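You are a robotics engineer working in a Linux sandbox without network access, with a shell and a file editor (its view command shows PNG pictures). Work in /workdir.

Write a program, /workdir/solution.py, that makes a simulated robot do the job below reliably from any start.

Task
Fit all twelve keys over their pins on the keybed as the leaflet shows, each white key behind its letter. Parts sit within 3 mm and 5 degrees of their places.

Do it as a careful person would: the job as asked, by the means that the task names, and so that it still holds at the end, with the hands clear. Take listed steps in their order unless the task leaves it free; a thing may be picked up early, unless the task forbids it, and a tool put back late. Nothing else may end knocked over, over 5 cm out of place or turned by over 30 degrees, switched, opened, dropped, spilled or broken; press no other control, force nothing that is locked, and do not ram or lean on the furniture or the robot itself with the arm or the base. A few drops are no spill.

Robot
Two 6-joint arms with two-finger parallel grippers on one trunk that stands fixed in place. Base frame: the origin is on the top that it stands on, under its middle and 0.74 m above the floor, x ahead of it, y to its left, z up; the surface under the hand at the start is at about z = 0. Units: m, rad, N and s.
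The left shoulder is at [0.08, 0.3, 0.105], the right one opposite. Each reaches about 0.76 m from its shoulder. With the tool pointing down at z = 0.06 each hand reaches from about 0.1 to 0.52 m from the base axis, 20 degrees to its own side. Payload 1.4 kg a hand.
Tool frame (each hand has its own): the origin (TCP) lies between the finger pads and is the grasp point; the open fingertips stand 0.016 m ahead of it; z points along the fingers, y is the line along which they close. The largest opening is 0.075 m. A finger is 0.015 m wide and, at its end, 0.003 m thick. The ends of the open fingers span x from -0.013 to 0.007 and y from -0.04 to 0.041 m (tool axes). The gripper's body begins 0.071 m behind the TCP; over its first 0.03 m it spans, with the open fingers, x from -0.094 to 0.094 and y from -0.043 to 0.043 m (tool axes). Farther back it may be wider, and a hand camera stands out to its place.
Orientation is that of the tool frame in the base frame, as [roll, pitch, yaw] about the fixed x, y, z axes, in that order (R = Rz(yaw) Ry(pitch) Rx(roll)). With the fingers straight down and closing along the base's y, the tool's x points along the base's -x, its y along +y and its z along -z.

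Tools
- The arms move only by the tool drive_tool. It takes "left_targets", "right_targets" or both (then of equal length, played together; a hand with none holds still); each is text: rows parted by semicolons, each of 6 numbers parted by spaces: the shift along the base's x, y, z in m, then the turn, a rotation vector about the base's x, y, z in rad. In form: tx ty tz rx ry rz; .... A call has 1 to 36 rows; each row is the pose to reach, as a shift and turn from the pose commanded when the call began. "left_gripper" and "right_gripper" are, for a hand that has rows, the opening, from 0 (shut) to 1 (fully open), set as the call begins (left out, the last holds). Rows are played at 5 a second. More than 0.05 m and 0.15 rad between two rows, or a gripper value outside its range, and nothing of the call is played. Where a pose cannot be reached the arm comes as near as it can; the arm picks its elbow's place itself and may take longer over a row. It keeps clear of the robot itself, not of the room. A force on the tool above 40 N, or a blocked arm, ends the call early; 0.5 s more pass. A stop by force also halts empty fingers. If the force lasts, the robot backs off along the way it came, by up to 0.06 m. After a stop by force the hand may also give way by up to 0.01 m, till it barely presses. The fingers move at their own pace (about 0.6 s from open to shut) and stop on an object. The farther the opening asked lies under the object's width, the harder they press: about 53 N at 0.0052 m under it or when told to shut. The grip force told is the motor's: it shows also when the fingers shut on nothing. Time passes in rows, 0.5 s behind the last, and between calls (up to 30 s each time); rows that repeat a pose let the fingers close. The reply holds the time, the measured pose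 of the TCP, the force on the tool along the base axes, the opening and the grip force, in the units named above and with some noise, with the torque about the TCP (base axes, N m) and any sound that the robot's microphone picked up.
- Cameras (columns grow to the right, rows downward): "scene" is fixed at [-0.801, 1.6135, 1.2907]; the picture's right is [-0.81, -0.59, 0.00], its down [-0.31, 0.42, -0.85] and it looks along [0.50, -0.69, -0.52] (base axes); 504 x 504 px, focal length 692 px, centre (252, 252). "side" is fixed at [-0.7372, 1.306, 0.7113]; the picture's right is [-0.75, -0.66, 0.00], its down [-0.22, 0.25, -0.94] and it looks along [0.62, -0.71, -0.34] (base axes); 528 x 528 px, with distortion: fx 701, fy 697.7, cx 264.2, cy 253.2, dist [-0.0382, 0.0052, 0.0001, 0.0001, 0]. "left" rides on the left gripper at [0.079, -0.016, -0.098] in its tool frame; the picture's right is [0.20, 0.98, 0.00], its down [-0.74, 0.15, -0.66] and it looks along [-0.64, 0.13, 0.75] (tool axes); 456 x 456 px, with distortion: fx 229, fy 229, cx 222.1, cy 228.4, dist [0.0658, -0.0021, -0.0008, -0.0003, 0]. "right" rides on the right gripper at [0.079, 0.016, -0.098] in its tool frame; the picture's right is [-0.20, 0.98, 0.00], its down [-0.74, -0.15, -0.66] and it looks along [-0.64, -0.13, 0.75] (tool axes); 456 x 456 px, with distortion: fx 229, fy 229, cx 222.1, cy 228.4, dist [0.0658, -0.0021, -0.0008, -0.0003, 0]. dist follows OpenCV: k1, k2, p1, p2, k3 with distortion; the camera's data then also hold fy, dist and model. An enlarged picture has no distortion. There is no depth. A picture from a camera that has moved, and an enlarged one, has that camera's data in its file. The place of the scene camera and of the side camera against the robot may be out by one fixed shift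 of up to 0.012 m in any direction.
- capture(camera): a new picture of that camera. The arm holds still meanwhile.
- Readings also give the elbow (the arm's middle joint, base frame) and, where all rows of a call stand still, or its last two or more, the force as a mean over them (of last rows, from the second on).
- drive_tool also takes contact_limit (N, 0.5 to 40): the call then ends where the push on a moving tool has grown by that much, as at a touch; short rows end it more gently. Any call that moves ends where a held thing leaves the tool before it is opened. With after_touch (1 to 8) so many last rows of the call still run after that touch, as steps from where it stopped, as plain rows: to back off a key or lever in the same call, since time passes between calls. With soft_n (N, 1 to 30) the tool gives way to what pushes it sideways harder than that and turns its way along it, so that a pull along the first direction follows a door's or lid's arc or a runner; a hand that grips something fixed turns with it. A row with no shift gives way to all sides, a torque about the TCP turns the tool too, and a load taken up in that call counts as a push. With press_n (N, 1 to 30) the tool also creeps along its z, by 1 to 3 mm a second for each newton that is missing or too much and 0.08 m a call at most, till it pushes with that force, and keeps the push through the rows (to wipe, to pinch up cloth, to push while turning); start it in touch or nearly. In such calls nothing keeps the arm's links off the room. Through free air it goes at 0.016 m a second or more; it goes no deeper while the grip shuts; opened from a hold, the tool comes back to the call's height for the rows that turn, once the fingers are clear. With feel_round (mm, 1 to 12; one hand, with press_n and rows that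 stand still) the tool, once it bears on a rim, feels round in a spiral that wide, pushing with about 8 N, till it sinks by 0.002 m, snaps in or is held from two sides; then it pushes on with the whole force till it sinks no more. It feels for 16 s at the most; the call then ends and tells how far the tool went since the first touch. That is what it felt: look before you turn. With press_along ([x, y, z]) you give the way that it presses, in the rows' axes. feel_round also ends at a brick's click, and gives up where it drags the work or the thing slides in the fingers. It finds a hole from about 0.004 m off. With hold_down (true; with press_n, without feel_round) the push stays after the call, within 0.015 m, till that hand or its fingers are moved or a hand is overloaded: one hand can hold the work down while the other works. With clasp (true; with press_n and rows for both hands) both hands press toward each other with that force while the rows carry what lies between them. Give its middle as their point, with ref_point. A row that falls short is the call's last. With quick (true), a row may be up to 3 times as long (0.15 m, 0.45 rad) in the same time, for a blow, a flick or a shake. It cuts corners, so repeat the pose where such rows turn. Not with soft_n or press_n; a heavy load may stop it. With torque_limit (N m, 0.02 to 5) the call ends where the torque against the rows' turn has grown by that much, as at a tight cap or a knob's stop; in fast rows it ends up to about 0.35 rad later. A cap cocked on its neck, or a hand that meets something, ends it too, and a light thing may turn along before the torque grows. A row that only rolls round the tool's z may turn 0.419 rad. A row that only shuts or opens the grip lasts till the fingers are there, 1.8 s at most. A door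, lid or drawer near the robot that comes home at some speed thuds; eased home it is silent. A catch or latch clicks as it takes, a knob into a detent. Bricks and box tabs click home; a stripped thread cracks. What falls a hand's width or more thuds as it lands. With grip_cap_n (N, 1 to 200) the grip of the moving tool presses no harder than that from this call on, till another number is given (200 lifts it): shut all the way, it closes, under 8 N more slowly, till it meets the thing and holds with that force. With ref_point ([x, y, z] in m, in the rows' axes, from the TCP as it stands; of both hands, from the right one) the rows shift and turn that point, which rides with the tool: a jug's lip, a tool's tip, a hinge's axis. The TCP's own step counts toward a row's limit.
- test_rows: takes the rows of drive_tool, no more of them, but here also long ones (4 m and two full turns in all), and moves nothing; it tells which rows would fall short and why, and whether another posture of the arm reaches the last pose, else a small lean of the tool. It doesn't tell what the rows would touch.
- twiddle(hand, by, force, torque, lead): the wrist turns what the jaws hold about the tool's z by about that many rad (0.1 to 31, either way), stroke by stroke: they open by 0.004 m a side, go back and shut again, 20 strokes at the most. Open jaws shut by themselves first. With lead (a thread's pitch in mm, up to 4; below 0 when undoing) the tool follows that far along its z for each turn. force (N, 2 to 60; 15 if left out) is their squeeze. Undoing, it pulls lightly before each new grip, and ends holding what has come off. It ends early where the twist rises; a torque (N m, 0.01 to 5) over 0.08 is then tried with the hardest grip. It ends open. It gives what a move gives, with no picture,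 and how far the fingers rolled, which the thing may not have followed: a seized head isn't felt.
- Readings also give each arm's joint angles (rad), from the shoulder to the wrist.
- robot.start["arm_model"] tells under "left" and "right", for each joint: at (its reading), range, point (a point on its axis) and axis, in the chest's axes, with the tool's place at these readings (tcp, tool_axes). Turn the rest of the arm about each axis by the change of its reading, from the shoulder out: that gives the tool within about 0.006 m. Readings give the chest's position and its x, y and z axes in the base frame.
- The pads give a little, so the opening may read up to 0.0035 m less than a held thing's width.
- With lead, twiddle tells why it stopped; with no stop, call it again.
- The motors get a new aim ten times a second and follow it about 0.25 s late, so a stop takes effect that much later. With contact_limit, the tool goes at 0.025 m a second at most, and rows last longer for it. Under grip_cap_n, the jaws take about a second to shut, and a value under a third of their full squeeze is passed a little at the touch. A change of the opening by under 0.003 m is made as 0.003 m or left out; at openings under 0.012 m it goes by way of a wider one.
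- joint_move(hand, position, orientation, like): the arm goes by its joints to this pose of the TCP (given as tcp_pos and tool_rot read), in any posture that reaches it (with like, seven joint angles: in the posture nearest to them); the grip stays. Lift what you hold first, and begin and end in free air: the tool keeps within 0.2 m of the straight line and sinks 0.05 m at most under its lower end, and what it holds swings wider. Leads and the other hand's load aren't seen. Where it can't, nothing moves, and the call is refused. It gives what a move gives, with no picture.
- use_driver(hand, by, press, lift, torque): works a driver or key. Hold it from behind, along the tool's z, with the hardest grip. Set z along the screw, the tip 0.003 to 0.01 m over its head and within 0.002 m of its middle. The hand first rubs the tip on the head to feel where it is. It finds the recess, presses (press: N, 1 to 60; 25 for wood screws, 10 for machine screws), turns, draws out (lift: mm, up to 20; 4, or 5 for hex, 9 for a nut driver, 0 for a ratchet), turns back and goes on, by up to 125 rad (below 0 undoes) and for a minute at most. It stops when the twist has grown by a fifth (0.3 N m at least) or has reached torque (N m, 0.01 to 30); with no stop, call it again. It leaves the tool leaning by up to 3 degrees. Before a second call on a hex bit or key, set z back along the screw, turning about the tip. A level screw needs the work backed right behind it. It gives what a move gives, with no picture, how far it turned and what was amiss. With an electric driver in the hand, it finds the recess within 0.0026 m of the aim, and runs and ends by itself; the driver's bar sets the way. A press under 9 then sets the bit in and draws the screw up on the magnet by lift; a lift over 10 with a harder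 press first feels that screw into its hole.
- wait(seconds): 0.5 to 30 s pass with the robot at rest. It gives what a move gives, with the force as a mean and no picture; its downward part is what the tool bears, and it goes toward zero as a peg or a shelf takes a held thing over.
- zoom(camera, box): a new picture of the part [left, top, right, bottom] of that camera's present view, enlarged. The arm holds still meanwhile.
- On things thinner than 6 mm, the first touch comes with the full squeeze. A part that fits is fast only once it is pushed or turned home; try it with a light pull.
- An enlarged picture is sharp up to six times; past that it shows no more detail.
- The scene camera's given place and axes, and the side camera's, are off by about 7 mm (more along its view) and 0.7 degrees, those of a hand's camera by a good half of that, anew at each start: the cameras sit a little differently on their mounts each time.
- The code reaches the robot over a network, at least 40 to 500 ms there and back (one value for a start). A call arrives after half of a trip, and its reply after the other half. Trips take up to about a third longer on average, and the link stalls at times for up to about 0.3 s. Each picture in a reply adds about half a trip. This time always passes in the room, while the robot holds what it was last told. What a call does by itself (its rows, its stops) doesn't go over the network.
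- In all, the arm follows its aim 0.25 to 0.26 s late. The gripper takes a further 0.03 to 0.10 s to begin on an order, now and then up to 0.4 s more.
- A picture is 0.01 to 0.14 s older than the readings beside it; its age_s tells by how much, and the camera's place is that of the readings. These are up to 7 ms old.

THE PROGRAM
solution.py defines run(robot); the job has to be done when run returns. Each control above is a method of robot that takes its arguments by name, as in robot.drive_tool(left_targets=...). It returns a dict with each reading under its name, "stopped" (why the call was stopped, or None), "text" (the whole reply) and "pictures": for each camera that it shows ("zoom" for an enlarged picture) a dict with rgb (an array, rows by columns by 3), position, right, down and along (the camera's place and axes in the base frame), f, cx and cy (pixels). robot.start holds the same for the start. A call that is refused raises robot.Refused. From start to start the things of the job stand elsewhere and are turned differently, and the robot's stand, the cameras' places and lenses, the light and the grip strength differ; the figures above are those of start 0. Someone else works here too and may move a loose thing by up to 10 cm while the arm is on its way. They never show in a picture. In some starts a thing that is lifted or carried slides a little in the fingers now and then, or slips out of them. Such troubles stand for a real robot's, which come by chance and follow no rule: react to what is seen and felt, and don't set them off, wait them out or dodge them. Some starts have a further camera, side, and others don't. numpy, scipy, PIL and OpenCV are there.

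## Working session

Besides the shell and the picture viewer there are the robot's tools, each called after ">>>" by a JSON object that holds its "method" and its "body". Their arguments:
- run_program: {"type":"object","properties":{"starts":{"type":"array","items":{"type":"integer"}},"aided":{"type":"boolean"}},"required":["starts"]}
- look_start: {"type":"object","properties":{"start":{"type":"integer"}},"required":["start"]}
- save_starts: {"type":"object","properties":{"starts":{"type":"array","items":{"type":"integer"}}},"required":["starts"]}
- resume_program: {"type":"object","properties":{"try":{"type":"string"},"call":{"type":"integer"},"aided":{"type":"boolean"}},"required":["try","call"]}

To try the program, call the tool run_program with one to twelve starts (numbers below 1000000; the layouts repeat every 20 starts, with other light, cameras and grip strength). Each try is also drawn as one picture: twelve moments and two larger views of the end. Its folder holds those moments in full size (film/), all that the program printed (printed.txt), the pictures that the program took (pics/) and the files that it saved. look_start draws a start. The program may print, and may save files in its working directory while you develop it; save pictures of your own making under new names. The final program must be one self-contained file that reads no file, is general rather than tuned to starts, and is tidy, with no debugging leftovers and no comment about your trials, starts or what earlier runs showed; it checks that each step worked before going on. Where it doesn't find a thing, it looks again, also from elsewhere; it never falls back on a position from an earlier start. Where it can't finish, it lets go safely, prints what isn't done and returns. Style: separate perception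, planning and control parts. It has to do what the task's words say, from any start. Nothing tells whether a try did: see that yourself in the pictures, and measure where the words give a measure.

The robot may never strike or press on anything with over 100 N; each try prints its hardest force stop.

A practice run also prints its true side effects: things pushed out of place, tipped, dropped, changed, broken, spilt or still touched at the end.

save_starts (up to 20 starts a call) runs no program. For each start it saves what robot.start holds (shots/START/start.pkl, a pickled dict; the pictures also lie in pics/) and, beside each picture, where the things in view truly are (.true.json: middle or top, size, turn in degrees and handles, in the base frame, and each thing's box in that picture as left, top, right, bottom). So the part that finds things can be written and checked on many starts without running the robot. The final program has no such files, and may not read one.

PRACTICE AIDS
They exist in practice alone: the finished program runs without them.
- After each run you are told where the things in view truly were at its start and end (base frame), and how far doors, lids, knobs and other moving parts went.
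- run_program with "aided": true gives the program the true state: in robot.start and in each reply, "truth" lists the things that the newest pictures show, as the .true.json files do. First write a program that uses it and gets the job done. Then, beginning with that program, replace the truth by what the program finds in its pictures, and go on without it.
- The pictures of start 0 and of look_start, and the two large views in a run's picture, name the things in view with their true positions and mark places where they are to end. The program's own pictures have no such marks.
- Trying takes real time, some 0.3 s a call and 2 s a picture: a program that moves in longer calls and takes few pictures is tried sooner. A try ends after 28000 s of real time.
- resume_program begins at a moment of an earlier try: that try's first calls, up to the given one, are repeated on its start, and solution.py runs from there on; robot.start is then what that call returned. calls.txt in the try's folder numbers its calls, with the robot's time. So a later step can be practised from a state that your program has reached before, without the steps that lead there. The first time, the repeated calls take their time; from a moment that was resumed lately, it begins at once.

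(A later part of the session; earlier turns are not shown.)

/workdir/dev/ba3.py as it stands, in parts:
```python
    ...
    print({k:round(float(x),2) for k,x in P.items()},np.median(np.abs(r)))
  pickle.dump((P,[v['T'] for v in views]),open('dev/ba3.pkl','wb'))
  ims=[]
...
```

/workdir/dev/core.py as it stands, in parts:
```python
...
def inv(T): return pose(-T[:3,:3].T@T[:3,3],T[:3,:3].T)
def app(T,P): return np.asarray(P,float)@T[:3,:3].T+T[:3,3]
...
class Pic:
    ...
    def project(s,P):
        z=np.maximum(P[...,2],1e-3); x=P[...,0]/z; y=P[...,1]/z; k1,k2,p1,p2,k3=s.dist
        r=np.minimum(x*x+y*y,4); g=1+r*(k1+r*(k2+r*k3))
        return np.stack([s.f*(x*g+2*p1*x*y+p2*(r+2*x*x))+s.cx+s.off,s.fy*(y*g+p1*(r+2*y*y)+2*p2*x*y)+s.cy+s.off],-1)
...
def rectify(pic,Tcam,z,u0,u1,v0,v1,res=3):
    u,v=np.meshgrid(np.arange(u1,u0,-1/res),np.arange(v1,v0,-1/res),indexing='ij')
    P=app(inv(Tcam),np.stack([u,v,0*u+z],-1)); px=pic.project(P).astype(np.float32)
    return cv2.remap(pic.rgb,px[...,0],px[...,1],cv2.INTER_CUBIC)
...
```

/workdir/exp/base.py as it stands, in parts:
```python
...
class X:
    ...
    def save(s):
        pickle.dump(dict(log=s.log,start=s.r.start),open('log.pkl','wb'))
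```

View /workdir/pics/m.png

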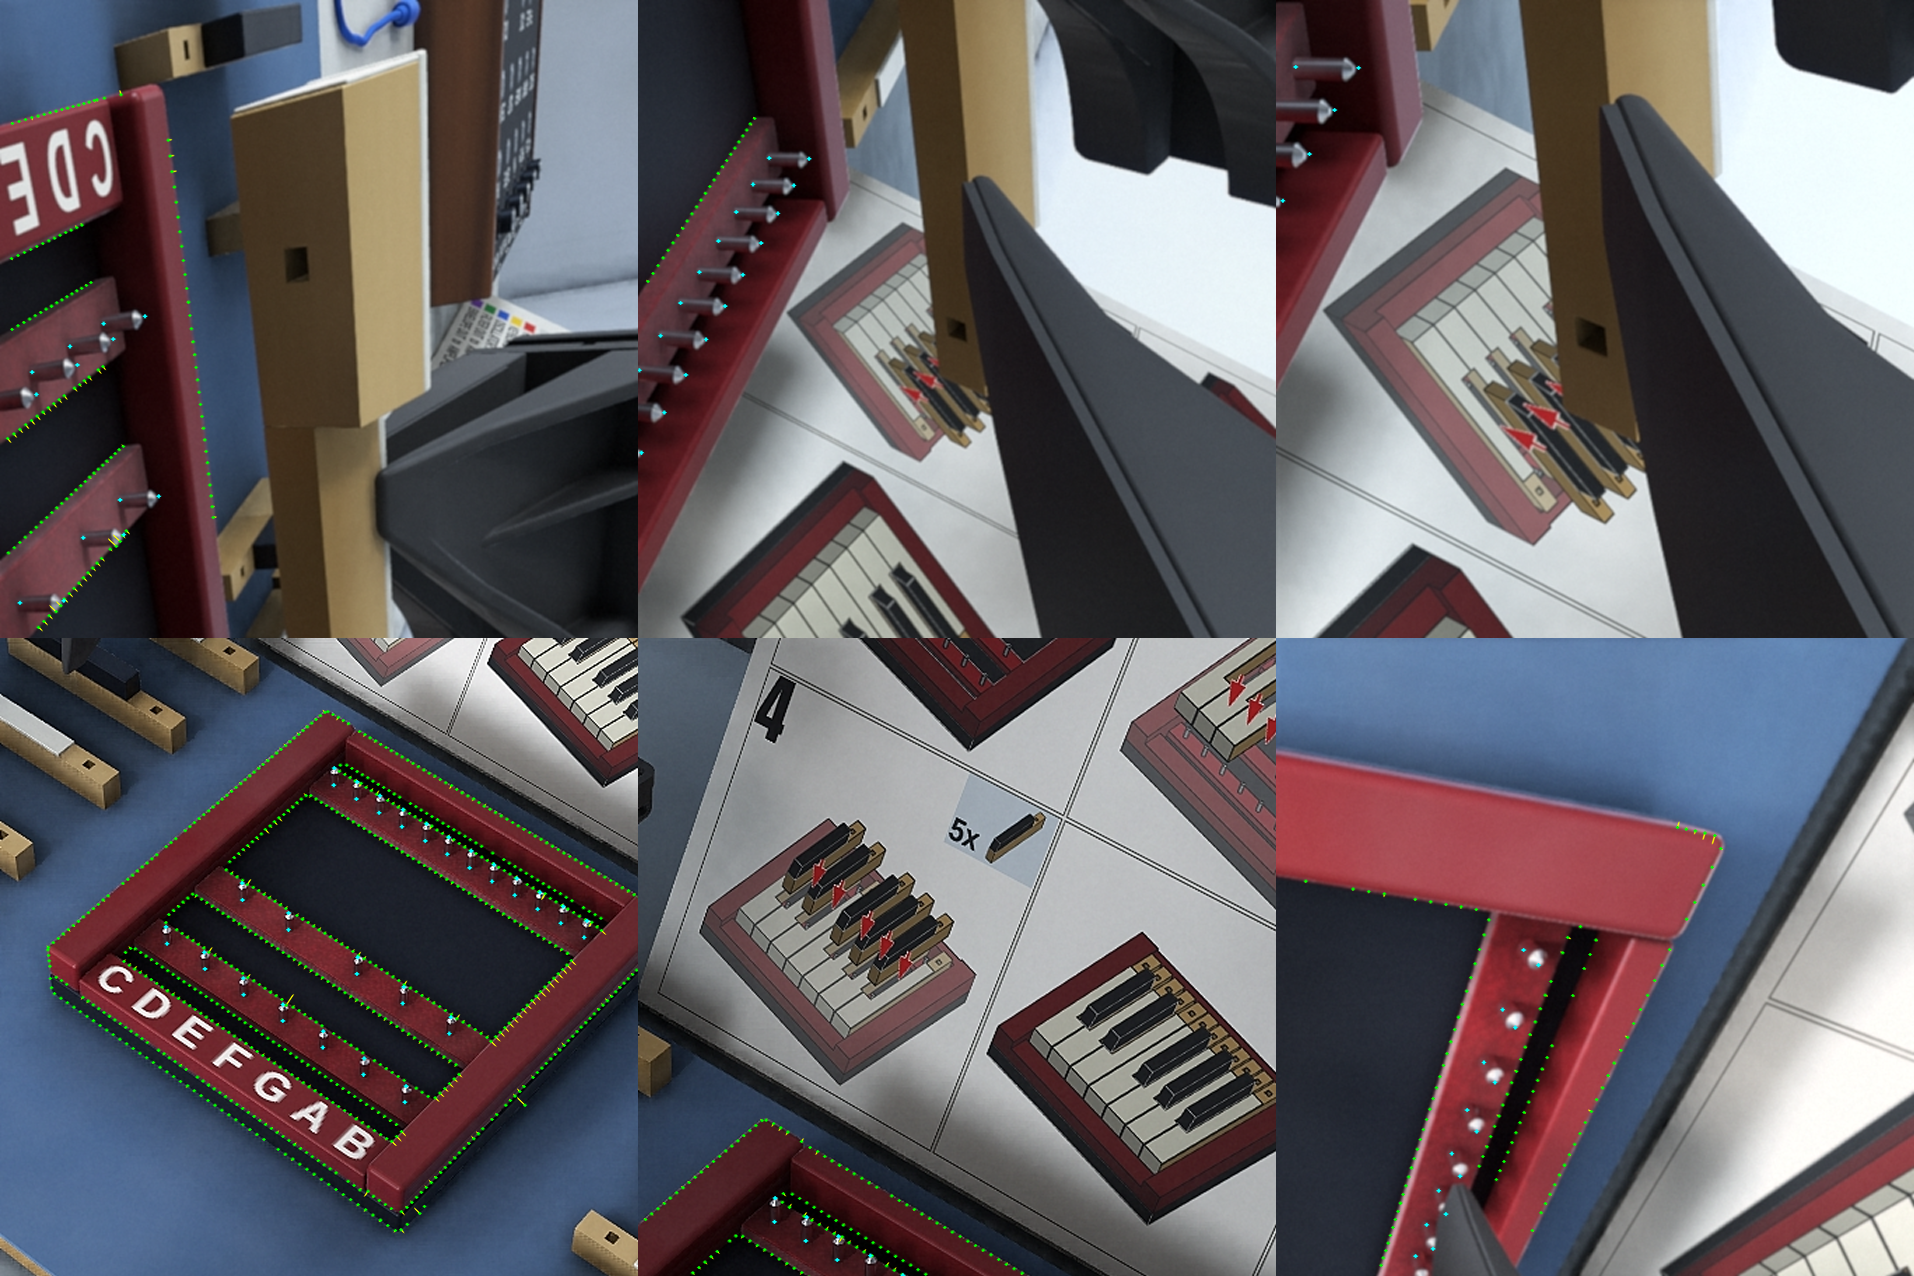

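```bash
cd /workdir; cat > dev/rect2.py <<'EOF'
import sys; sys.path.insert(0,'dev')
from ba3 import *
from scipy import ndimage as ndi
P,Ts=pickle.load(open('dev/ba3.pkl','rb'))
# letters: per view shifts, mean picture
res=10; acc=0;W=0; per=[]
for v,T in zip(views,Ts):
    for p in v['pics']:
        if v['tag'] in('scene',): continue
        im=rectify(p,T,P['ws'],-101,-79,-84,84,res).astype(np.float32)
        q=Pic(dict(rgb=np.repeat((~p.mask).astype(np.uint8)[:,:,None]*255,3,2),f=p.f,cx=p.cx,cy=p.cy,dist=p.dist,right=[1,0,0],down=[0,1,0],along=[0,0,1],position=[0,0,0]))
        ok=ndi.binary_erosion(rectify(q,T,P['ws'],-101,-79,-84,84,res)[:,:,0]>250,iterations=6,border_value=1)
        g=im[:,:,1]; row=[]
        for i in range(7):
            sl=np.s_[15:205,int((84-70.5+23.5*i-10.5)*res):int((84-70.5+23.5*i+10.5)*res)]
            if ok[sl].all():
                a,b=np.percentile(g[sl],[25,88]); n=np.clip((g[sl]-a)/(b-a),0,1); c=ndi.center_of_mass(n>.5)
                per.append((v['tag'],round(p.f),i,-79-(15+c[0])/res,10.5-c[1]/res,(n>.5).sum()/res**2))
                if p.f>300 and v['tag'] in('003v0','003v1','003v2'):
                    full=np.zeros_like(g); w=np.zeros_like(g); full[sl]=n; w[sl]=1; acc=acc+full; W=W+w
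for i in range(7):
    a=np.array([x[3:] for x in per if x[2]==i]); print('CDEFGAB'[i],len(a),a.mean(0),a.std(0))
print([(x[0],x[1],round(x[3],2),round(x[4],2)) for x in per if x[2]==1])
m=acc/np.maximum(W,1); np.save('dev/letters.npy',m)
pins=[(u,vv) for u,vs in((-55.13,(3-np.arange(7))*23.5),(-12.06,[61.2,32.8,-8.39,-35.25,-62.1]),(73.19,[75.55,61.2,47,32.8,18.45,5.04,-8.39,-21.82,-35.25,-48.68,-62.1,-75.55])) for vv in vs]
for k,(u,vv) in enumerate(pins):
    A=np.zeros((3,3));b=np.zeros(3);n=0
    for v,T in zip(views,Ts):
        for p in v['pics']:
            px=p.project(app(inv(T),[[u,vv,30]]))[0]
            if not((px>12)&(px<444)).all() or (p.mask is not None and p.mask[int(px[1]),int(px[0])]): continue
            im=rectify(p,T,30,u-4.5,u+4.5,vv-4.5,vv+4.5,8)[:,:,1].astype(float); a,c=np.percentile(im,[40,99])
            if c-a<50: continue
            cm=ndi.center_of_mass(np.clip((im-a)/(c-a)-.25,0,.2)); X=np.array([u+4.5-cm[0]/8,vv+4.5-cm[1]/8,30]); d=X-T[:3,3]; d/=np.linalg.norm(d)
            if d[2]>-.6: continue
            M=np.eye(3)-np.outer(d,d); A+=M;b+=M@X;n+=1
    if n>2: print(k,n,(np.linalg.solve(A+np.diag([0,0,.05]),b+[0,0,1.5])-[u,vv,0]),end=' | ')
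cv2.imwrite('pics/m.png',(m*255).astype(np.uint8))
EOF
python3 dev/rect2.py
```

```text
C 20 [-90.11   1.47 112.75] [ 0.26  0.36 13.44]
D 25 [-90.03   1.14 144.33] [ 0.3   0.33 15.21]
E 22 [-90.03   1.27 134.52] [ 0.3   0.37 12.5 ]
F 19 [-88.82   1.54 108.55] [ 0.34  0.38 10.79]
G 11 [-90.07   0.55 138.06] [ 0.25  0.39 13.6 ]
A 8 [-90.61   0.24 120.17] [0.18 0.43 9.86]
B 7 [-90.02   0.51 157.84] [0.16 0.53 7.9 ]
[('003v0', 229, np.float64(-89.82), np.float64(0.69)), ('003v0', 457, np.float64(-90.18), np.float64(0.8)), ('003v1', 229, np.float64(-90.11), np.float64(1.17)), ('003v1', 459, np.float64(-90.14), np.float64(1.06)), ('003v2', 229, np.float64(-90.02), np.float64(1.22)), ('003v2', 459, np.float64(-90.04), np.float64(1.23)), ('003v3', 229, np.float64(-89.66), np.float64(1.19)), ('003v3', 459, np.float64(-89.71), np.float64(1.13)), ('003v3', 443, np.float64(-89.76), np.float64(1.11)), ('003v4', 229, np.float64(-89.45), np.float64(1.36)), ('003v4', 459, np.float64(-89.52), np.float64(1.28)), ('003v4', 443, np.float64(-89.54), np.float64(1.26)), ('003v6', 229, np.float64(-90.05), np.float64(0.87)), ('003v6', 459, np.float64(-90.05), np.float64(0.85)), ('003v6', 443, np.float64(-90.09), np.float64(0.83)), ('003v7', 229, np.float64(-90.77), np.float64(0.71)), ('003v7', 457, np.float64(-90.59), np.float64(0.84)), ('003v8', 229, np.float64(-90.2), np.float64(1.07)), ('003v8', 459, np.float64(-90.22), np.float64(1.05)), ('004s', 229, np.float64(-90.1), np.float64(1.16)), ('004ax0_1', 229, np.float64(-90.13), np.float64(1.13)), ('004ax0_7', 229, np.float64(-90.18), np.float64(1.15)), ('004ax2_7', 229, np.float64(-90.13), np.float64(1.18)), ('under', 229, np.float64(-90.05), np.float64(2.09)), ('under', 714, np.float64(-90.11), np.float64(2.03))]
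0 20 [-0.29  0.14 29.01] | 1 24 [-0.34  0.13 29.22] | 2 26 [-0.39  0.09 29.2 ] | 3 24 [-0.39  0.12 29.22] | 4 20 [-0.46  0.24 29.45] | 5 12 [-0.25  0.17 28.92] | 6 13 [-0.37  0.28 29.39] | 7 18 [-0.06  0.4  29.07] | 8 20 [-0.17  0.22 29.16] | 9 16 [-0.23  0.15 29.28] | 10 18 [-0.25  0.17 29.46] | 11 13 [-0.06  0.04 29.25] | 12 5 [-0.05  0.44 29.22] | 13 7 [ 0.06  0.59 29.23] | 14 9 [ 0.16  0.4  29.27] | 15 9 [ 0.09  0.25 29.29] | 16 6 [-0.24  0.14 29.76] | 17 5 [-0.18  0.14 29.56] | 18 6 [-0.43  0.12 29.83] | 19 5 [ 0.08  0.17 29.4 ] | 20 5 [ 0.17  0.11 29.43] | 21 3 [ 0.43  0.1  29.19] | 22 6 [-0.03 -0.06 29.57] | 23 5 [ 0.07 -0.02 29.52] | 
```

```bash
cd /workdir; ls; ls dev exp runs; cat exp/base.py; cat dev/core.py
```

```text
dev
exp
mont.py
pics
runs
shots
solution.py
start0
dev:
ba0.py
ba1.pkl
ba1.py
ba2.pkl
ba2.py
ba3.pkl
ba3.py
core.py
fing.py
letters.npy
pins.py
rect1.py
rect2.py

exp:
base.py
e1.py
e2.py
e3.py

runs:
002_start6
003_start6
004_start6
005_start6
import numpy as np, pickle, time
from scipy.spatial.transform import Rotation as Rot
np.set_printoptions(precision=4,suppress=True,linewidth=200)
DOWN=np.diag([-1.,1.,-1.])
def rz(a): return Rot.from_rotvec([0,0,a]).as_matrix()
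def ry(a): return Rot.from_rotvec([0,a,0]).as_matrix()
def rx(a): return Rot.from_rotvec([a,0,0]).as_matrix()
class X:
    def __init__(s,robot):
        s.r=robot; s.last=robot.start; s.log=[]; s.n=0
    def pose(s,h):
        return np.array(s.last[h+'_tcp_pos']),Rot.from_euler('xyz',s.last[h+'_tool_rot']).as_matrix()
    def rows(s,h,rows,grip=None,tag='',**kw):
        a={h+'_targets':'; '.join(' '.join('%.5f'%v for v in r) for r in rows)}
        if grip is not None: a[h+'_gripper']=float(grip)
        s.last=s.r.drive_tool(**a,**kw)
        s.log.append(dict(kind='drive',hand=h,rows=np.array(rows),tag=tag,kw=kw,reply={k:v for k,v in s.last.items() if k!='pictures'}))
        odd=[(k,v) for k,v in s.last.items() if 'reach' in k or 'sound' in k or 'hear' in k]
        if s.last['stopped'] or odd: print('  !',tag,s.last['stopped'],odd)
        return s.last
    def goto(s,h,p,R,grip=None,fix=1,step=0.03,tag='',**kw):
        for i in range(fix+1):
            p0,R0=s.pose(h); d=np.array(p)-p0; w=Rot.from_matrix(R@R0.T).as_rotvec()
            n=int(max(1,np.ceil(np.linalg.norm(d)/step),np.ceil(np.linalg.norm(w)/0.12)))
            s.rows(h,[np.r_[d,w]*(k+1)/n for k in range(n)]+[np.r_[d,w]],grip,tag=tag,**kw)
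    def cap(s,cam,tag=''):
        p=s.r.capture(camera=cam)['pictures'][cam]; s.n+=1
        s.log.append(dict(kind='pic',cam=cam,tag=tag,pic=p,reply={k:v for k,v in s.last.items() if k!='pictures'})); return p
    def zoom(s,cam,box,tag=''):
        p=s.r.zoom(camera=cam,box=[int(b) for b in box])['pictures']['zoom']; s.n+=1
        s.log.append(dict(kind='pic',cam=cam,tag=tag,pic=p,box=box,reply={k:v for k,v in s.last.items() if k!='pictures'})); return p
    def save(s):
        pickle.dump(dict(log=s.log,start=s.r.start),open('log.pkl','wb'))
import numpy as np, cv2
from scipy.spatial.transform import Rotation as Rot
np.set_printoptions(precision=2,suppress=True,linewidth=200)
def pose(p=(0,0,0),R=None):
    T=np.eye(4); T[:3,3]=p
    if R is not None: T[:3,:3]=R
    return T
def rot(v): return Rot.from_rotvec(v).as_matrix()
def inv(T): return pose(-T[:3,:3].T@T[:3,3],T[:3,:3].T)
def app(T,P): return np.asarray(P,float)@T[:3,:3].T+T[:3,3]
def twist(x): return pose(x[:3],rot(np.radians(x[3:])))
def untwist(T): return np.r_[T[:3,3],np.degrees(Rot.from_matrix(T[:3,:3]).as_rotvec())]
class Pic:
    def __init__(s,d):
        s.rgb=np.asarray(d['rgb']); s.f=d['f']; s.fy=d.get('fy',d['f']); s.cx=d['cx']; s.cy=d['cy']
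        s.dist=np.array(d.get('dist',np.zeros(5)),float)
        U,_,V=np.linalg.svd(np.array([d['right'],d['down'],d['along']]).T)
        s.T=pose(np.array(d['position'])*1000,U@V); s.img=s.rgb.astype(np.float32); s.off=-0.5
    def project(s,P):
        z=np.maximum(P[...,2],1e-3); x=P[...,0]/z; y=P[...,1]/z; k1,k2,p1,p2,k3=s.dist
        r=np.minimum(x*x+y*y,4); g=1+r*(k1+r*(k2+r*k3))
        return np.stack([s.f*(x*g+2*p1*x*y+p2*(r+2*x*x))+s.cx+s.off,s.fy*(y*g+p1*(r+2*y*y)+2*p2*x*y)+s.cy+s.off],-1)
    def sample(s,px,img=None):
        px=px.astype(np.float32); return cv2.remap(s.img if img is None else img,px[...,0],px[...,1],cv2.INTER_CUBIC,borderMode=cv2.BORDER_REPLICATE)
def rectify(pic,Tcam,z,u0,u1,v0,v1,res=3):
    u,v=np.meshgrid(np.arange(u1,u0,-1/res),np.arange(v1,v0,-1/res),indexing='ij')
    P=app(inv(Tcam),np.stack([u,v,0*u+z],-1)); px=pic.project(P).astype(np.float32)
    return cv2.remap(pic.rgb,px[...,0],px[...,1],cv2.INTER_CUBIC)
BLUE,RED,DARK,WHITE,WOOD,BLACK,GREY,NONE=range(8)
COL=np.array([[70,105,160],[140,40,50],[32,36,48],[215,215,215],[190,155,100],[25,25,30],[75,76,82],[0,0,0]],float)
def box_edges(boxes,step=3.):
    """samples: point on axis, tangent, box idx, radius"""
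    P=[];T=[];I=[];R=[];F=[]
    for i,b in enumerate(boxes):
        lo,hi,r=np.array(b[0],float),np.array(b[1],float),b[3]
        for a in range(3):
            n=b[4][a] if len(b)>4 else max(1,int((hi[a]-lo[a])/step))
            t=(np.arange(n)+.5)/n; c,d=(a+1)%3,(a+2)%3
            for sc in(0,1):
                for sd in (0,1):
                    p=np.zeros((n,3)); p[:,a]=lo[a]+t*(hi[a]-lo[a]); p[:,c]=hi[c]-r if sc else lo[c]+r; p[:,d]=hi[d]-r if sd else lo[d]+r
                    o=np.zeros(3); o[c]=2*sc-1; o[d]=2*sd-1
                    P.append(p);T.append(np.tile(np.eye(3)[a],(n,1)));I+= [i]*n;R+=[r]*n;F.append(np.tile(o,(n,1)))
    return np.vstack(P),np.vstack(T),np.array(I),np.array(R),np.vstack(F)
def cast(boxes,o,D):
    lo=np.array([b[0] for b in boxes],float);hi=np.array([b[1] for b in boxes],float)
    iD=1/np.where(np.abs(D)<1e-9,1e-9,D)[:,None]
    a=(lo-o)*iD;b=(hi-o)*iD; tn=np.minimum(a,b).max(2);tf=np.maximum(a,b).min(2)
    tn=np.where((tn<tf)&(tn>0),tn,np.inf); i=tn.argmin(1); t=tn[np.arange(len(D)),i]
    return t,np.where(np.isfinite(t),i,-1)
def silhouette(P,T,R,F,o):
    N=np.cross(P-o,T); N/=np.linalg.norm(N,axis=1)[:,None]
    N*=np.where((N*F).sum(1)<0,-1,1)[:,None]
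    return P+N*R[:,None],N
def observe(pic,Toc,boxes,rng,step=3.,mask=None,extra=(),wide=2.5):
    """Toc camera in the object's frame; returns sample idx, pixel found, normal"""
    P,T,I,R,F=box_edges(boxes,step); o=Toc[:3,3]
    S0=P+F*R[:,None]; _,N=silhouette(P,T,R,F,o); S,_=silhouette(P,T,R,F,o)
    Tco=inv(Toc); Sc=app(Tco,S); px=pic.project(Sc); h,w=pic.rgb.shape[:2]
    ok=(Sc[:,2]>10)&(px>4).all(1)&(px[:,0]<w-5)&(px[:,1]<h-5)&((Sc[:,:2]**2).sum(1)<3*Sc[:,2]**2)
    if mask is not None: ok&=~mask[np.clip(px[:,1].astype(int),0,h-1),np.clip(px[:,0].astype(int),0,w-1)]
    idx=np.nonzero(ok)[0]; allb=list(boxes)+list(extra); mats=np.array([b[2] for b in allb]+[NONE])
    d=np.linalg.norm(S0[idx]-o,axis=1); e=(Sc[idx,2]/pic.f)[:,None]*N[idx]
    hit=[cast(allb,o,S0[idx]+k*e-o) for k in (-wide,-0.1,0.1,wide)]
    m=[mats[x[1]] for x in hit]
    good=(m[0]==m[1])&(m[2]==m[3])&(m[1]!=m[2])&(m[2]!=NONE)&(m[1]!=NONE)&(hit[1][1]==I[idx])&((hit[2][0]-1)*d>-1.5)
    idx=idx[good];A=m[1][good];B=m[2][good]
    if not len(idx): return idx,np.zeros((0,2)),np.zeros((0,2)),A,B
    t=pic.project(app(Tco,S[idx]+.1*T[idx]))-px[idx]; t/=np.linalg.norm(t,axis=1)[:,None]; n=t[:,::-1]*[1,-1]
    n*=np.sign(((pic.project(app(Tco,S[idx]+.1*N[idx]))-px[idx])*n).sum(1))[:,None]
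    s=np.arange(-rng-4,rng+4.01,.5)
    prof=sum(pic.sample(px[idx][:,None]+s[None,:,None]*n[:,None]+k*t[:,None]) for k in(-1.2,0,1.2))/3
    W=COL[B]-COL[A]; W/=np.linalg.norm(W,axis=1)[:,None]
    g=(prof*W[:,None]).sum(2); ks=np.arange(-6,7)*.5; ker=ks*np.exp(-ks**2/2/1.0**2); ker/=ker[ks>0].sum()
    G=cv2.filter2D(g.astype(np.float32),-1,ker[None].astype(np.float32),borderType=cv2.BORDER_REPLICATE)
    sc=G*np.exp(-.5*(s/rng)**2); sc[:,:8]=0; sc[:,-8:]=0
    j=sc.argmax(1).clip(1,len(s)-2); r=np.arange(len(j)); a,b,c=G[r,j-1],G[r,j],G[r,j+1]
    fine=(b>=a)&(b>=c)&(b>0.10*np.linalg.norm(COL[B]-COL[A],axis=1))
    off=s[j]+.5*.5*(a-c)/np.minimum(a-2*b+c,-1e-6)
    return idx[fine],(px[idx]+off[:,None]*n)[fine],n[fine],A[fine],B[fine]
def residual(pic,Toc,boxes,ob,step=3.,E=None):
    P,T,I,R,F=E if E is not None else box_edges(boxes,step); i=ob[0]
    S,_=silhouette(P[i],T[i],R[i],F[i],Toc[:3,3])
    return ((pic.project(app(inv(Toc),S))-ob[1])*ob[2]).sum(1)
def draw(pic,Toc,boxes,ob=None,k=2,step=3.):
    im=cv2.resize(pic.rgb[:,:,::-1],None,fx=k,fy=k,interpolation=cv2.INTER_CUBIC)
    if ob is not None:
        r=residual(pic,Toc,boxes,ob,step)
        for p,n,e in zip(ob[1],ob[2],r):
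            q=((p+.5)*k-.5)*16; q2=((p+n*e*5+.5)*k-.5)*16
            cv2.line(im,tuple(q.astype(int)),tuple(q2.astype(int)),(0,255,255),1,cv2.LINE_AA,4); cv2.circle(im,tuple(q.astype(int)),16,(0,255,0),-1,cv2.LINE_AA,4)
    return im
def gripmask(pic,T,opening,pad=3.):
    """T tool in camera frame"""
    m=np.zeros(pic.rgb.shape[:2],np.uint8); g=opening/2
    hulls=[[(x,s*y,z) for x,y,z in [(2+pad,g-pad,18+pad),(2+pad,g+3+pad,18+pad),(-3,g-pad,18),(2+pad,g+25+pad,-50),(2+pad,g+25+pad,-70),(2+pad,g-pad,-70),(-70,g-pad,-62)]] for s in(1,-1)]
    hulls.append([(x,y,z) for x in(-90,4) for y in(-55,55) for z in(-60,-130)])
    for h in hulls:
        h=np.array(h,float); q=np.vstack([h[:,None]*t+h[None]*(1-t) for t in(0,.25,.5)]).reshape(-1,3); q=app(T,q); q=q[q[:,2]>5]
        cv2.fillConvexPoly(m,cv2.convexHull(pic.project(q).clip(-3000,3000).astype(np.int32)),1)
    return m>0
def toolpose(reply,h): return pose(np.array(reply[h+'_tcp_pos'])*1000,Rot.from_euler('xyz',reply[h+'_tool_rot']).as_matrix())
```

```bash
cd /workdir; cat exp/e3.py; cat dev/ba2.py; cat dev/ba3.py; python - <<'E'
import pickle
s=pickle.load(open('shots/6/start.pkl','rb'))
print(s.keys())
import pprint
pprint.pprint(s['arm_model'])
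print(s['text'])
E
```

```text
def box_at(x,cam,P,size):
    p=x.lastpic; q=np.array([p['right'],p['down'],p['along']])@(np.array(P)-p['position'])
    n=q[:2]/q[2]; n=n*(1+.0658*n@n); c=np.clip(n*229+[222,228],size/2,456-size/2)
    return [c[0]-size/2,c[1]-size/2,c[0]+size/2,c[1]+size/2]
def run(robot):
    x=X(robot)
    try:
        for h,sg,yk in (('left',1,0.318),('right',-1,-0.178)):
            R=rz(-sg*np.pi/2)@DOWN
            for i,xs in enumerate((0.25,0.355,0.45)):
                x.goto(h,[xs,yk+sg*0.02,0.085],R,grip=1,fix=0); x.lastpic=x.cap(h,f'{h}{i}')
                for b in ([20,0,250,230],[200,0,430,230],[120,100,330,310]): x.zoom(h,b,f'{h}{i}')
            for i,xs in enumerate((0.27,0.39)):
                x.goto(h,[xs,yk-sg*0.01,0.10],DOWN,grip=1,fix=0); x.lastpic=x.cap(h,f'{h}s{i}')
                for b in ([20,0,250,230],[200,0,430,230]): x.zoom(h,b,f'{h}s{i}')
        h='left'; R=rz(-np.pi/2+0.05)@DOWN
        x.goto(h,[0.388,0.335,0.09],R,grip=0.55); x.cap(h,'pre')
        x.goto(h,[0.388,0.335,0.042],R); x.cap(h,'down')
        x.rows(h,[np.zeros(6)]*6,grip=0); print(x.last['text']); x.cap(h,'shut')
        x.goto(h,[0.388,0.335,0.11],R); x.cap(h,'held'); x.zoom(h,[110,0,340,230],'held')
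        x.goto(h,[0.35,0.16,0.12],DOWN,fix=0)
        x.goto(h,[0.35,0.08,0.13],rx(-1.15)@DOWN,fix=0); print(x.last['text'])
        x.goto('right',[0.33,-0.13,0.12],DOWN,fix=0)
        x.goto('right',[0.35,-0.06,0.11],rx(1.2)@DOWN,fix=0); print(x.last['text'])
        x.lastpic=x.cap('right','under')
        p=x.pose(h)[0]
        for dx,sz in ((-0.04,150),(-0.04,76),(0.085,120),(0.085,76)): x.zoom('right',box_at(x,'right',p+[dx,-0.02,-0.008],sz),'under')
        x.cap('scene');x.cap('side')
    finally:
        x.save()
import sys; sys.path.insert(0,'dev')
from core import *
import pickle,json
from scipy.optimize import least_squares
from scipy.sparse import lil_matrix
LAY={'E':(220,318,1),'b1':(275,293,1),'A':(330,318,1),'C':(385,318,1),'b2':(440,293,1),'G':(495,318,1),
     'b3':(220,-153,-1),'B':(275,-178,-1),'D':(330,-178,-1),'b4':(385,-153,-1),'F':(440,-178,-1),'b5':(495,-153,-1)}
P0=dict(wh=22.3,lh=48,lp=137,hw=18.5,ht=20,fp=1.2,bw=11,bh=18.5,bt=32,b0=1,b1=88,bb=9.5,yb=0,rb=1,bl=116)
for n,o in zip('CDEFGAB',(4.9,1,-2.9,5,2.9,-1,-4.9)): P0['o'+n]=o; P0['t'+n]=12
def keyboxes(n,P):
    Q=type('P',(),P)
    if n[0]=='b':
        return [([0,-Q.bw/2,0],[Q.bl,Q.bw/2,Q.bh],WOOD,0.,(40,4,5)),([Q.b0,-Q.bb/2,Q.bh],[Q.b1,Q.bb/2,Q.bt],BLACK,Q.rb,(30,3,4))]
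    o,t,h=P['o'+n],P['t'+n]/2,Q.wh/2
    return [([0,-h,Q.hw],[Q.lh,h,Q.ht],WHITE,0.3,(16,8,1)),([Q.lh,o-t,Q.hw],[Q.lp,o+t,Q.ht],WHITE,0.3,(30,4,1)),([0,-h,0],[Q.fp,h,Q.hw],WHITE,0,(1,8,5)),
            ([Q.fp,-h,0],[Q.lh,h,Q.hw],WOOD,0,(16,8,5)),([Q.lh,o-t,0],[165,o+t,Q.hw],WOOD,0,(40,4,5))]
def scene(P,side,skip=()):
    B=[]
    for n,(x,y,s) in LAY.items():
        if s!=side or n in skip: continue
        L=116 if n[0]=='b' else 165
        y=y+(P['yb']*s if n[0]=='b' else 0)
        # key u -> -s*y ; v -> s*x
        for b in keyboxes(n,P):
            c=np.array([[x+s*p[1],y+s*(L/2-p[0]),p[2]] for p in b[:2]])
            B.append((c.min(0),c.max(0),b[2],b[3],(b[4][1],b[4][0],b[4][2])))
    return B
BOARD=[([170,-380,-12],[520,520,0],BLUE,0)]
L=pickle.load(open('runs/005_start6/log.pkl','rb')); views=[]
for e in L['log']:
    if e['kind']!='pic' or e['tag'] in('held','under','shut','') : continue
    h=e['cam']; p=Pic(e['pic']); p.mask=gripmask(p,inv(p.T)@toolpose(e['reply'],h),e['reply'][h+'_opening']*1000,pad=6)
    if 'box' not in e: views.append(dict(pics=[],T0=inv(pose([0,0,12]))@p.T,tag=e['tag'],side=1 if h=='left' else -1,skip=('A',) if e['tag'] in('lefts1','pre','down') else (),reply=e['reply']))
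    views[-1]['pics'].append(p)
def fitpose(v,B,rngs,pics=None):
    E=box_edges(B)
    for rng in rngs:
        ps=pics or v['pics']; obs=[observe(p,v['T'],B,rng*p.f/229,mask=p.mask,extra=BOARD,wide=1.5) for p in ps]
        f=lambda x:np.concatenate([residual(p,v['T']@twist(x),B,o,E=E)*229/p.f for p,o in zip(ps,obs) if len(o[0])]+[x*0.05])
        s=least_squares(f,np.zeros(6),loss='cauchy',f_scale=max(.3,rng/5)); v['T']=v['T']@twist(s.x)
    return s
if __name__=='__main__':
  P=dict(P0); keys=[k for k in P if k not in('ht',)]
  for v in views:
    v['T']=v['T0'].copy(); s=fitpose(v,scene(P,v['side'],v['skip']),[24,18,14,8,5,3],v['pics'][:1]); print(v['tag'],len(s.fun),np.median(np.abs(s.fun)).round(2),end='; ')
  for rng in (4,3,2,1.5,1.2):
    obs=[[observe(p,v['T'],scene(P,v['side'],v['skip']),rng*p.f/229,mask=p.mask,extra=BOARD,wide=1.5) for p in v['pics']] for v in views]
    nk=len(keys); cache={}
    def f(x):
        r=[]; 
        if cache.get('x') is None or (cache['x']!=x[:nk]).any(): cache.clear(); cache['x']=x[:nk].copy()
        for i,v in enumerate(views):
            k=(v['side'],v['skip'])
            if k not in cache: cache[k]=box_edges(scene({**P,**dict(zip(keys,x))},*k))
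            T=v['T']@twist(x[nk+6*i:][:6])
            r+=[residual(p,T,None,o,E=cache[k])*229/p.f for p,o in zip(v['pics'],obs[i]) if len(o[0])]
        return np.concatenate(r+[(x[:nk]-[P0[k] for k in keys])*.05])
    x=np.r_[[P[k] for k in keys],np.zeros(6*len(views))]
    for it in range(4):
        r=f(x); J=np.stack([(f(x+1e-3*np.eye(len(x))[i])-r)/1e-3 for i in range(len(x))],1); w=1/(1+(r/(rng/6))**2); w[-nk:]=1
        x=x-np.linalg.solve(J.T@(J*w[:,None])+1e-4*np.eye(len(x)),J.T@(w*r))
    P.update(zip(keys,x))
    for i,v in enumerate(views): v['T']=v['T']@twist(x[nk+6*i:][:6])
    print({k:round(float(x),2) for k,x in P.items()},np.median(np.abs(r)))
  pickle.dump((P,[v['T'] for v in views]),open('dev/ba2.pkl','wb'))
  ims=[]
  for i,j in ((0,1),(1,2),(1,3),(3,1),(3,2),(6,1),(6,2),(8,1),(8,2)):
    v=views[i]; ims.append(draw(v['pics'][j],v['T'],scene(P,v['side'],v['skip']),obs[i][j],k=1.4))
  for v in views: print(v['tag'],v['T'][:3,3]-v['T0'][:3,3],untwist(v['T']@inv(v['T0']))[3:])
  cv2.imwrite('pics/m.png',np.vstack([np.hstack(ims[:3]),np.hstack(ims[3:6]),np.hstack(ims[6:9])]))
import sys; sys.path.insert(0,'dev')
from core import *
import pickle,json
from scipy.optimize import least_squares
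P0=dict(hb=14,hc=32,vi=84.7,us=-79.5,ws=26,ubk=91.2,wbk=31,rf0=-64.5,rf1=-46.5,rm0=-21.6,rm1=-3.5,rb0=63.6,rb1=82,wr=20,r=1.2,rs=1.2,us0=-101.3,wf=14,vo=104,ub1=101,vr=84.7,vs=84.7,rb=1.2,uc=101,ubase=101)
def bed(P):
    P=type('P',(),P)
    B=[([-P.ubase,-P.vo,0],[P.ubase,P.vo,P.hb],DARK,1.,(50,50,2)),
       ([-P.uc,P.vi,P.hb],[P.uc,P.vo,P.hc],RED,P.r,(60,6,5)),([-P.uc,-P.vo,P.hb],[P.uc,-P.vi,P.hc],RED,P.r,(60,6,5)),
       ([P.us0,-P.vs,P.hb],[P.us,P.vs,P.ws],RED,P.rs,(4,50,2)),([P.ubk,-P.vi,P.hb],[P.ub1,P.vi,P.wbk],RED,P.rb,(2,50,2))]
    for a,b in((P.rf0,P.rf1),(P.rm0,P.rm1),(P.rb0,P.rb1)):
        B.append(([a,-P.vr,P.wf],[b,P.vr,P.wr],RED,0.2,(4,50,1)))
    return B
BOARD=[([-212,-450,-12],[138,450,0],BLUE,0)]
import ba1
views=ba1.views; Ts=pickle.load(open('dev/ba1.pkl','rb'))[1]
for v,T in zip(views,Ts): v['T']=T
views=[v for v in views if v['tag']!='003v5']
L=pickle.load(open('runs/005_start6/log.pkl','rb')); v=None
for e in L['log']:
    if e['kind']=='pic' and e['tag']=='under':
        p=Pic(e['pic']); p.mask=gripmask(p,inv(p.T)@toolpose(e['reply'],'right'),75,pad=6)
        if v is None:
            v=dict(pics=[],T0=inv(pose([382,70,12]))@p.T,tag='under'); T=v['T0'].copy(); T[:3,:3]=rot(np.radians([-1.4,4,2.6]))@T[:3,:3]; T[:3,3]+=[8,-8,5]; v['T']=T
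        v['pics'].append(p)
views.append(v)
sc=[]
for i in (6,4):
    d=json.load(open(f'runs/002_start6/pics/00{i}_zoom.json')); d['rgb']=cv2.imread(f'runs/002_start6/pics/00{i}_zoom.png')[:,:,::-1].copy(); p=Pic(d); p.mask=None; sc.append(p)
T=inv(pose([382,70,12]))@p.T; views.append(dict(pics=sc,T0=T,T=T.copy(),tag='scene',k=1/4.))
def fitpose(v,B,rngs,pics=None):
    E=box_edges(B)
    for rng in rngs:
        ps=pics or v['pics']; k=v.get('k',1); obs=[observe(p,v['T'],B,rng*p.f/229*k,mask=p.mask,extra=BOARD) for p in ps]
        f=lambda x:np.concatenate([residual(p,twist(x)@v['T'],B,o,E=E)*229/p.f/k for p,o in zip(ps,obs) if len(o[0])]+[x*0.05])
        s=least_squares(f,np.zeros(6),loss='cauchy',f_scale=max(.3,rng/5)); v['T']=twist(s.x)@v['T']
    print(v['tag'],len(s.fun),np.median(np.abs(s.fun)))
if __name__=='__main__':
  P=dict(P0); keys=[k for k in P if k not in('vo',)]; nk=len(keys)
  for v in views[-2:]: fitpose(v,bed(P),[20,14,8,5,3],v['pics'][:1])
  for rng in (3,2,2,1.5,1.5):
    B=bed(P); obs=[[observe(p,v['T'],B,rng*p.f/229*v.get('k',1),mask=p.mask,extra=BOARD) for p in v['pics']] for v in views]
    def f(x):
        E=box_edges(bed({**P,**dict(zip(keys,x))})); r=[]
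        for i,v in enumerate(views):
            T=twist(x[nk+6*i:][:6])@v['T']
            r+=[residual(p,T,None,o,E=E)*229/p.f/v.get('k',1)*(1 if p.f>300 else .6) for p,o in zip(v['pics'],obs[i]) if len(o[0])]
        return np.concatenate(r+[(x[:nk]-[P0[k] for k in keys])*.2])
    x=np.r_[[P[k] for k in keys],np.zeros(6*len(views))]
    for it in range(4):
        r=f(x); J=np.stack([(f(x+1e-3*np.eye(len(x))[i])-r)/1e-3 for i in range(len(x))],1); w=1/(1+(r/(rng/6))**2); w[-nk:]=1
        x=x-np.linalg.solve(J.T@(J*w[:,None])+1e-4*np.eye(len(x)),J.T@(w*r))
    P.update(zip(keys,x))
    for i,v in enumerate(views): v['T']=twist(x[nk+6*i:][:6])@v['T']
    print({k:round(float(x),2) for k,x in P.items()},np.median(np.abs(r)))
  pickle.dump((P,[v['T'] for v in views]),open('dev/ba3.pkl','wb'))
  ims=[]
  for i,j in ((-2,1),(-2,3),(-2,4),(-1,0),(-1,1),(6,2)):
    v=views[i]; im=draw(v['pics'][j],v['T'],bed(P),obs[i][j],k=1.4)
    pins=[[u,vv,w] for u,vs in((-55.5,(3-np.arange(7))*23.5),(-12.55,[61.2,32.8,-8.39,-35.25,-62.1]),(72.8,[75.55,61.2,47,32.8,18.45,5.04,-8.39,-21.82,-35.25,-48.68,-62.1,-75.55])) for vv in vs for w in (20,32)]
    for q in v['pics'][j].project(app(inv(v['T']),pins)): cv2.circle(im,tuple((((q+.5)*1.4-.5)*16).clip(-1e5,1e5).astype(int)),24,(255,255,0),-1,cv2.LINE_AA,4)
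    ims.append(im[:638,:638])
  cv2.imwrite('pics/m.png',np.vstack([np.hstack(ims[:3]),np.hstack(ims[3:6])]))
dict_keys(['stopped', 'text', 'time_s', 'left_tcp_pos', 'left_tool_rot', 'left_wrist_force', 'left_ft_torque', 'left_opening', 'left_grasp_force', 'left_joint angles', 'left_elbow', 'right_tcp_pos', 'right_tool_rot', 'right_wrist_force', 'right_ft_torque', 'right_opening', 'right_grasp_force', 'right_joint angles', 'right_elbow', 'chest position', 'chest axes', 'pictures', 'arm_model'])
{'left': {'at': [0.00611, 0.4482, 0.0, 1.36921, 1.34774, 1.56731, 0.00908],
          'axis': [[0.0, 0.0, -1.0],
                   [0.0061, 1.0, 0.0],
                   [0.0, 0.0, 0.0],
                   [0.0061, 1.0, 0.0],
                   [0.0061, 1.0, 0.0],
                   [0.9997, -0.0061, -0.0235],
                   [0.0235, 0.0033, 0.9997]],
          'point': [[0.06, 0.3, -0.0409],
                    [0.08, 0.2999, 0.0],
                    [0.08, 0.2999, 0.0],
                    [0.1944, 0.2992, 0.238],
                    [0.4466, 0.2976, 0.2363],
                    [0.4844, 0.2974, 0.1614],
                    [0.4441, 0.2975, 0.1271]],
          'range': [[-2.58309, 3.01942],
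                    [-1.53589, 2.05949],
                    [0.0, 0.0],
                    [0.03491, 3.05433],
                    [-1.53589, 1.53589],
                    [0.03491, 3.10669],
                    [-2.05949, 2.05949]],
          'slides': [False, False, False, False, False, False, False],
          'tcp': [0.397, 0.297, -0.0029],
          'tool_axes': [[-0.9997, -0.0029, 0.0235],
                        [-0.003, 1.0, -0.0032],
                        [-0.0235, -0.0033, -0.9997]]},
 'right': {'at': [0.00681, 0.46635, 0.0, 1.28788, 1.42227, 1.56661, 0.00925],
           'axis': [[0.0, 0.0, 1.0],
                    [-0.0069, 1.0, 0.0],
                    [0.0, 0.0, 0.0],
                    [-0.0069, 1.0, 0.0],
                    [-0.0069, 1.0, 0.0],
                    [-0.9994, -0.0069, 0.0348],
                    [-0.0349, 0.0039, -0.9994]],
           'point': [[0.06, -0.3, -0.0409],
                     [0.08, -0.2998, 0.0],
                     [0.08, -0.2998, 0.0],
                     [0.1987, -0.299, 0.2358],
                     [0.4505, -0.2973, 0.2502],
                     [0.4874, -0.2971, 0.1748],
                     [0.4467, -0.2972, 0.1409]],
           'range': [[-2.58309, 3.01942],
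                     [-1.53589, 2.05949],
                     [0.0, 0.0],
                     [0.03491, 3.05433],
                     [-1.53589, 1.53589],
                     [0.03491, 3.10669],
                     [-2.05949, 2.05949]],
           'slides': [False, False, False, False, False, False, False],
           'tcp': [0.3982, -0.2966, 0.0115],
           'tool_axes': [[-0.9994, 0.0024, 0.0349],
                         [0.0025, 1.0, 0.0038],
                         [-0.0349, 0.0039, -0.9994]]}}
time_s: 0.0
left_tcp_pos: [0.3969, 0.2969, 0.102]
left_tool_rot: [-3.138, -0.023, -3.138]
left_wrist_force: [-1.1, 0.8, -1.2]
left_ft_torque: [-0.01, 0.04, 0.0]
left_opening: 0.0749
left_grasp_force: 0.0
left_joint angles: [0.005, 0.449, 0.0, 1.368, 1.347, 1.567, 0.009]
left_elbow: [0.194, 0.2991, 0.3429]
right_tcp_pos: [0.3981, -0.2966, 0.1165]
right_tool_rot: [3.138, -0.035, 3.14]
right_wrist_force: [-0.5, 0.5, 0.1]
right_ft_torque: [-0.01, -0.02, -0.02]
right_opening: 0.0749
right_grasp_force: 0.1
right_joint angles: [0.007, 0.466, 0.0, 1.288, 1.422, 1.567, 0.009]
right_elbow: [0.1988, -0.299, 0.341]
chest position: [-0.0001, 0.0002, 0.1051]
chest axes: [[1.0, 0.0, 0.0], [0.0, 1.0, 0.0], [0.0, 0.0, 1.0]]
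```

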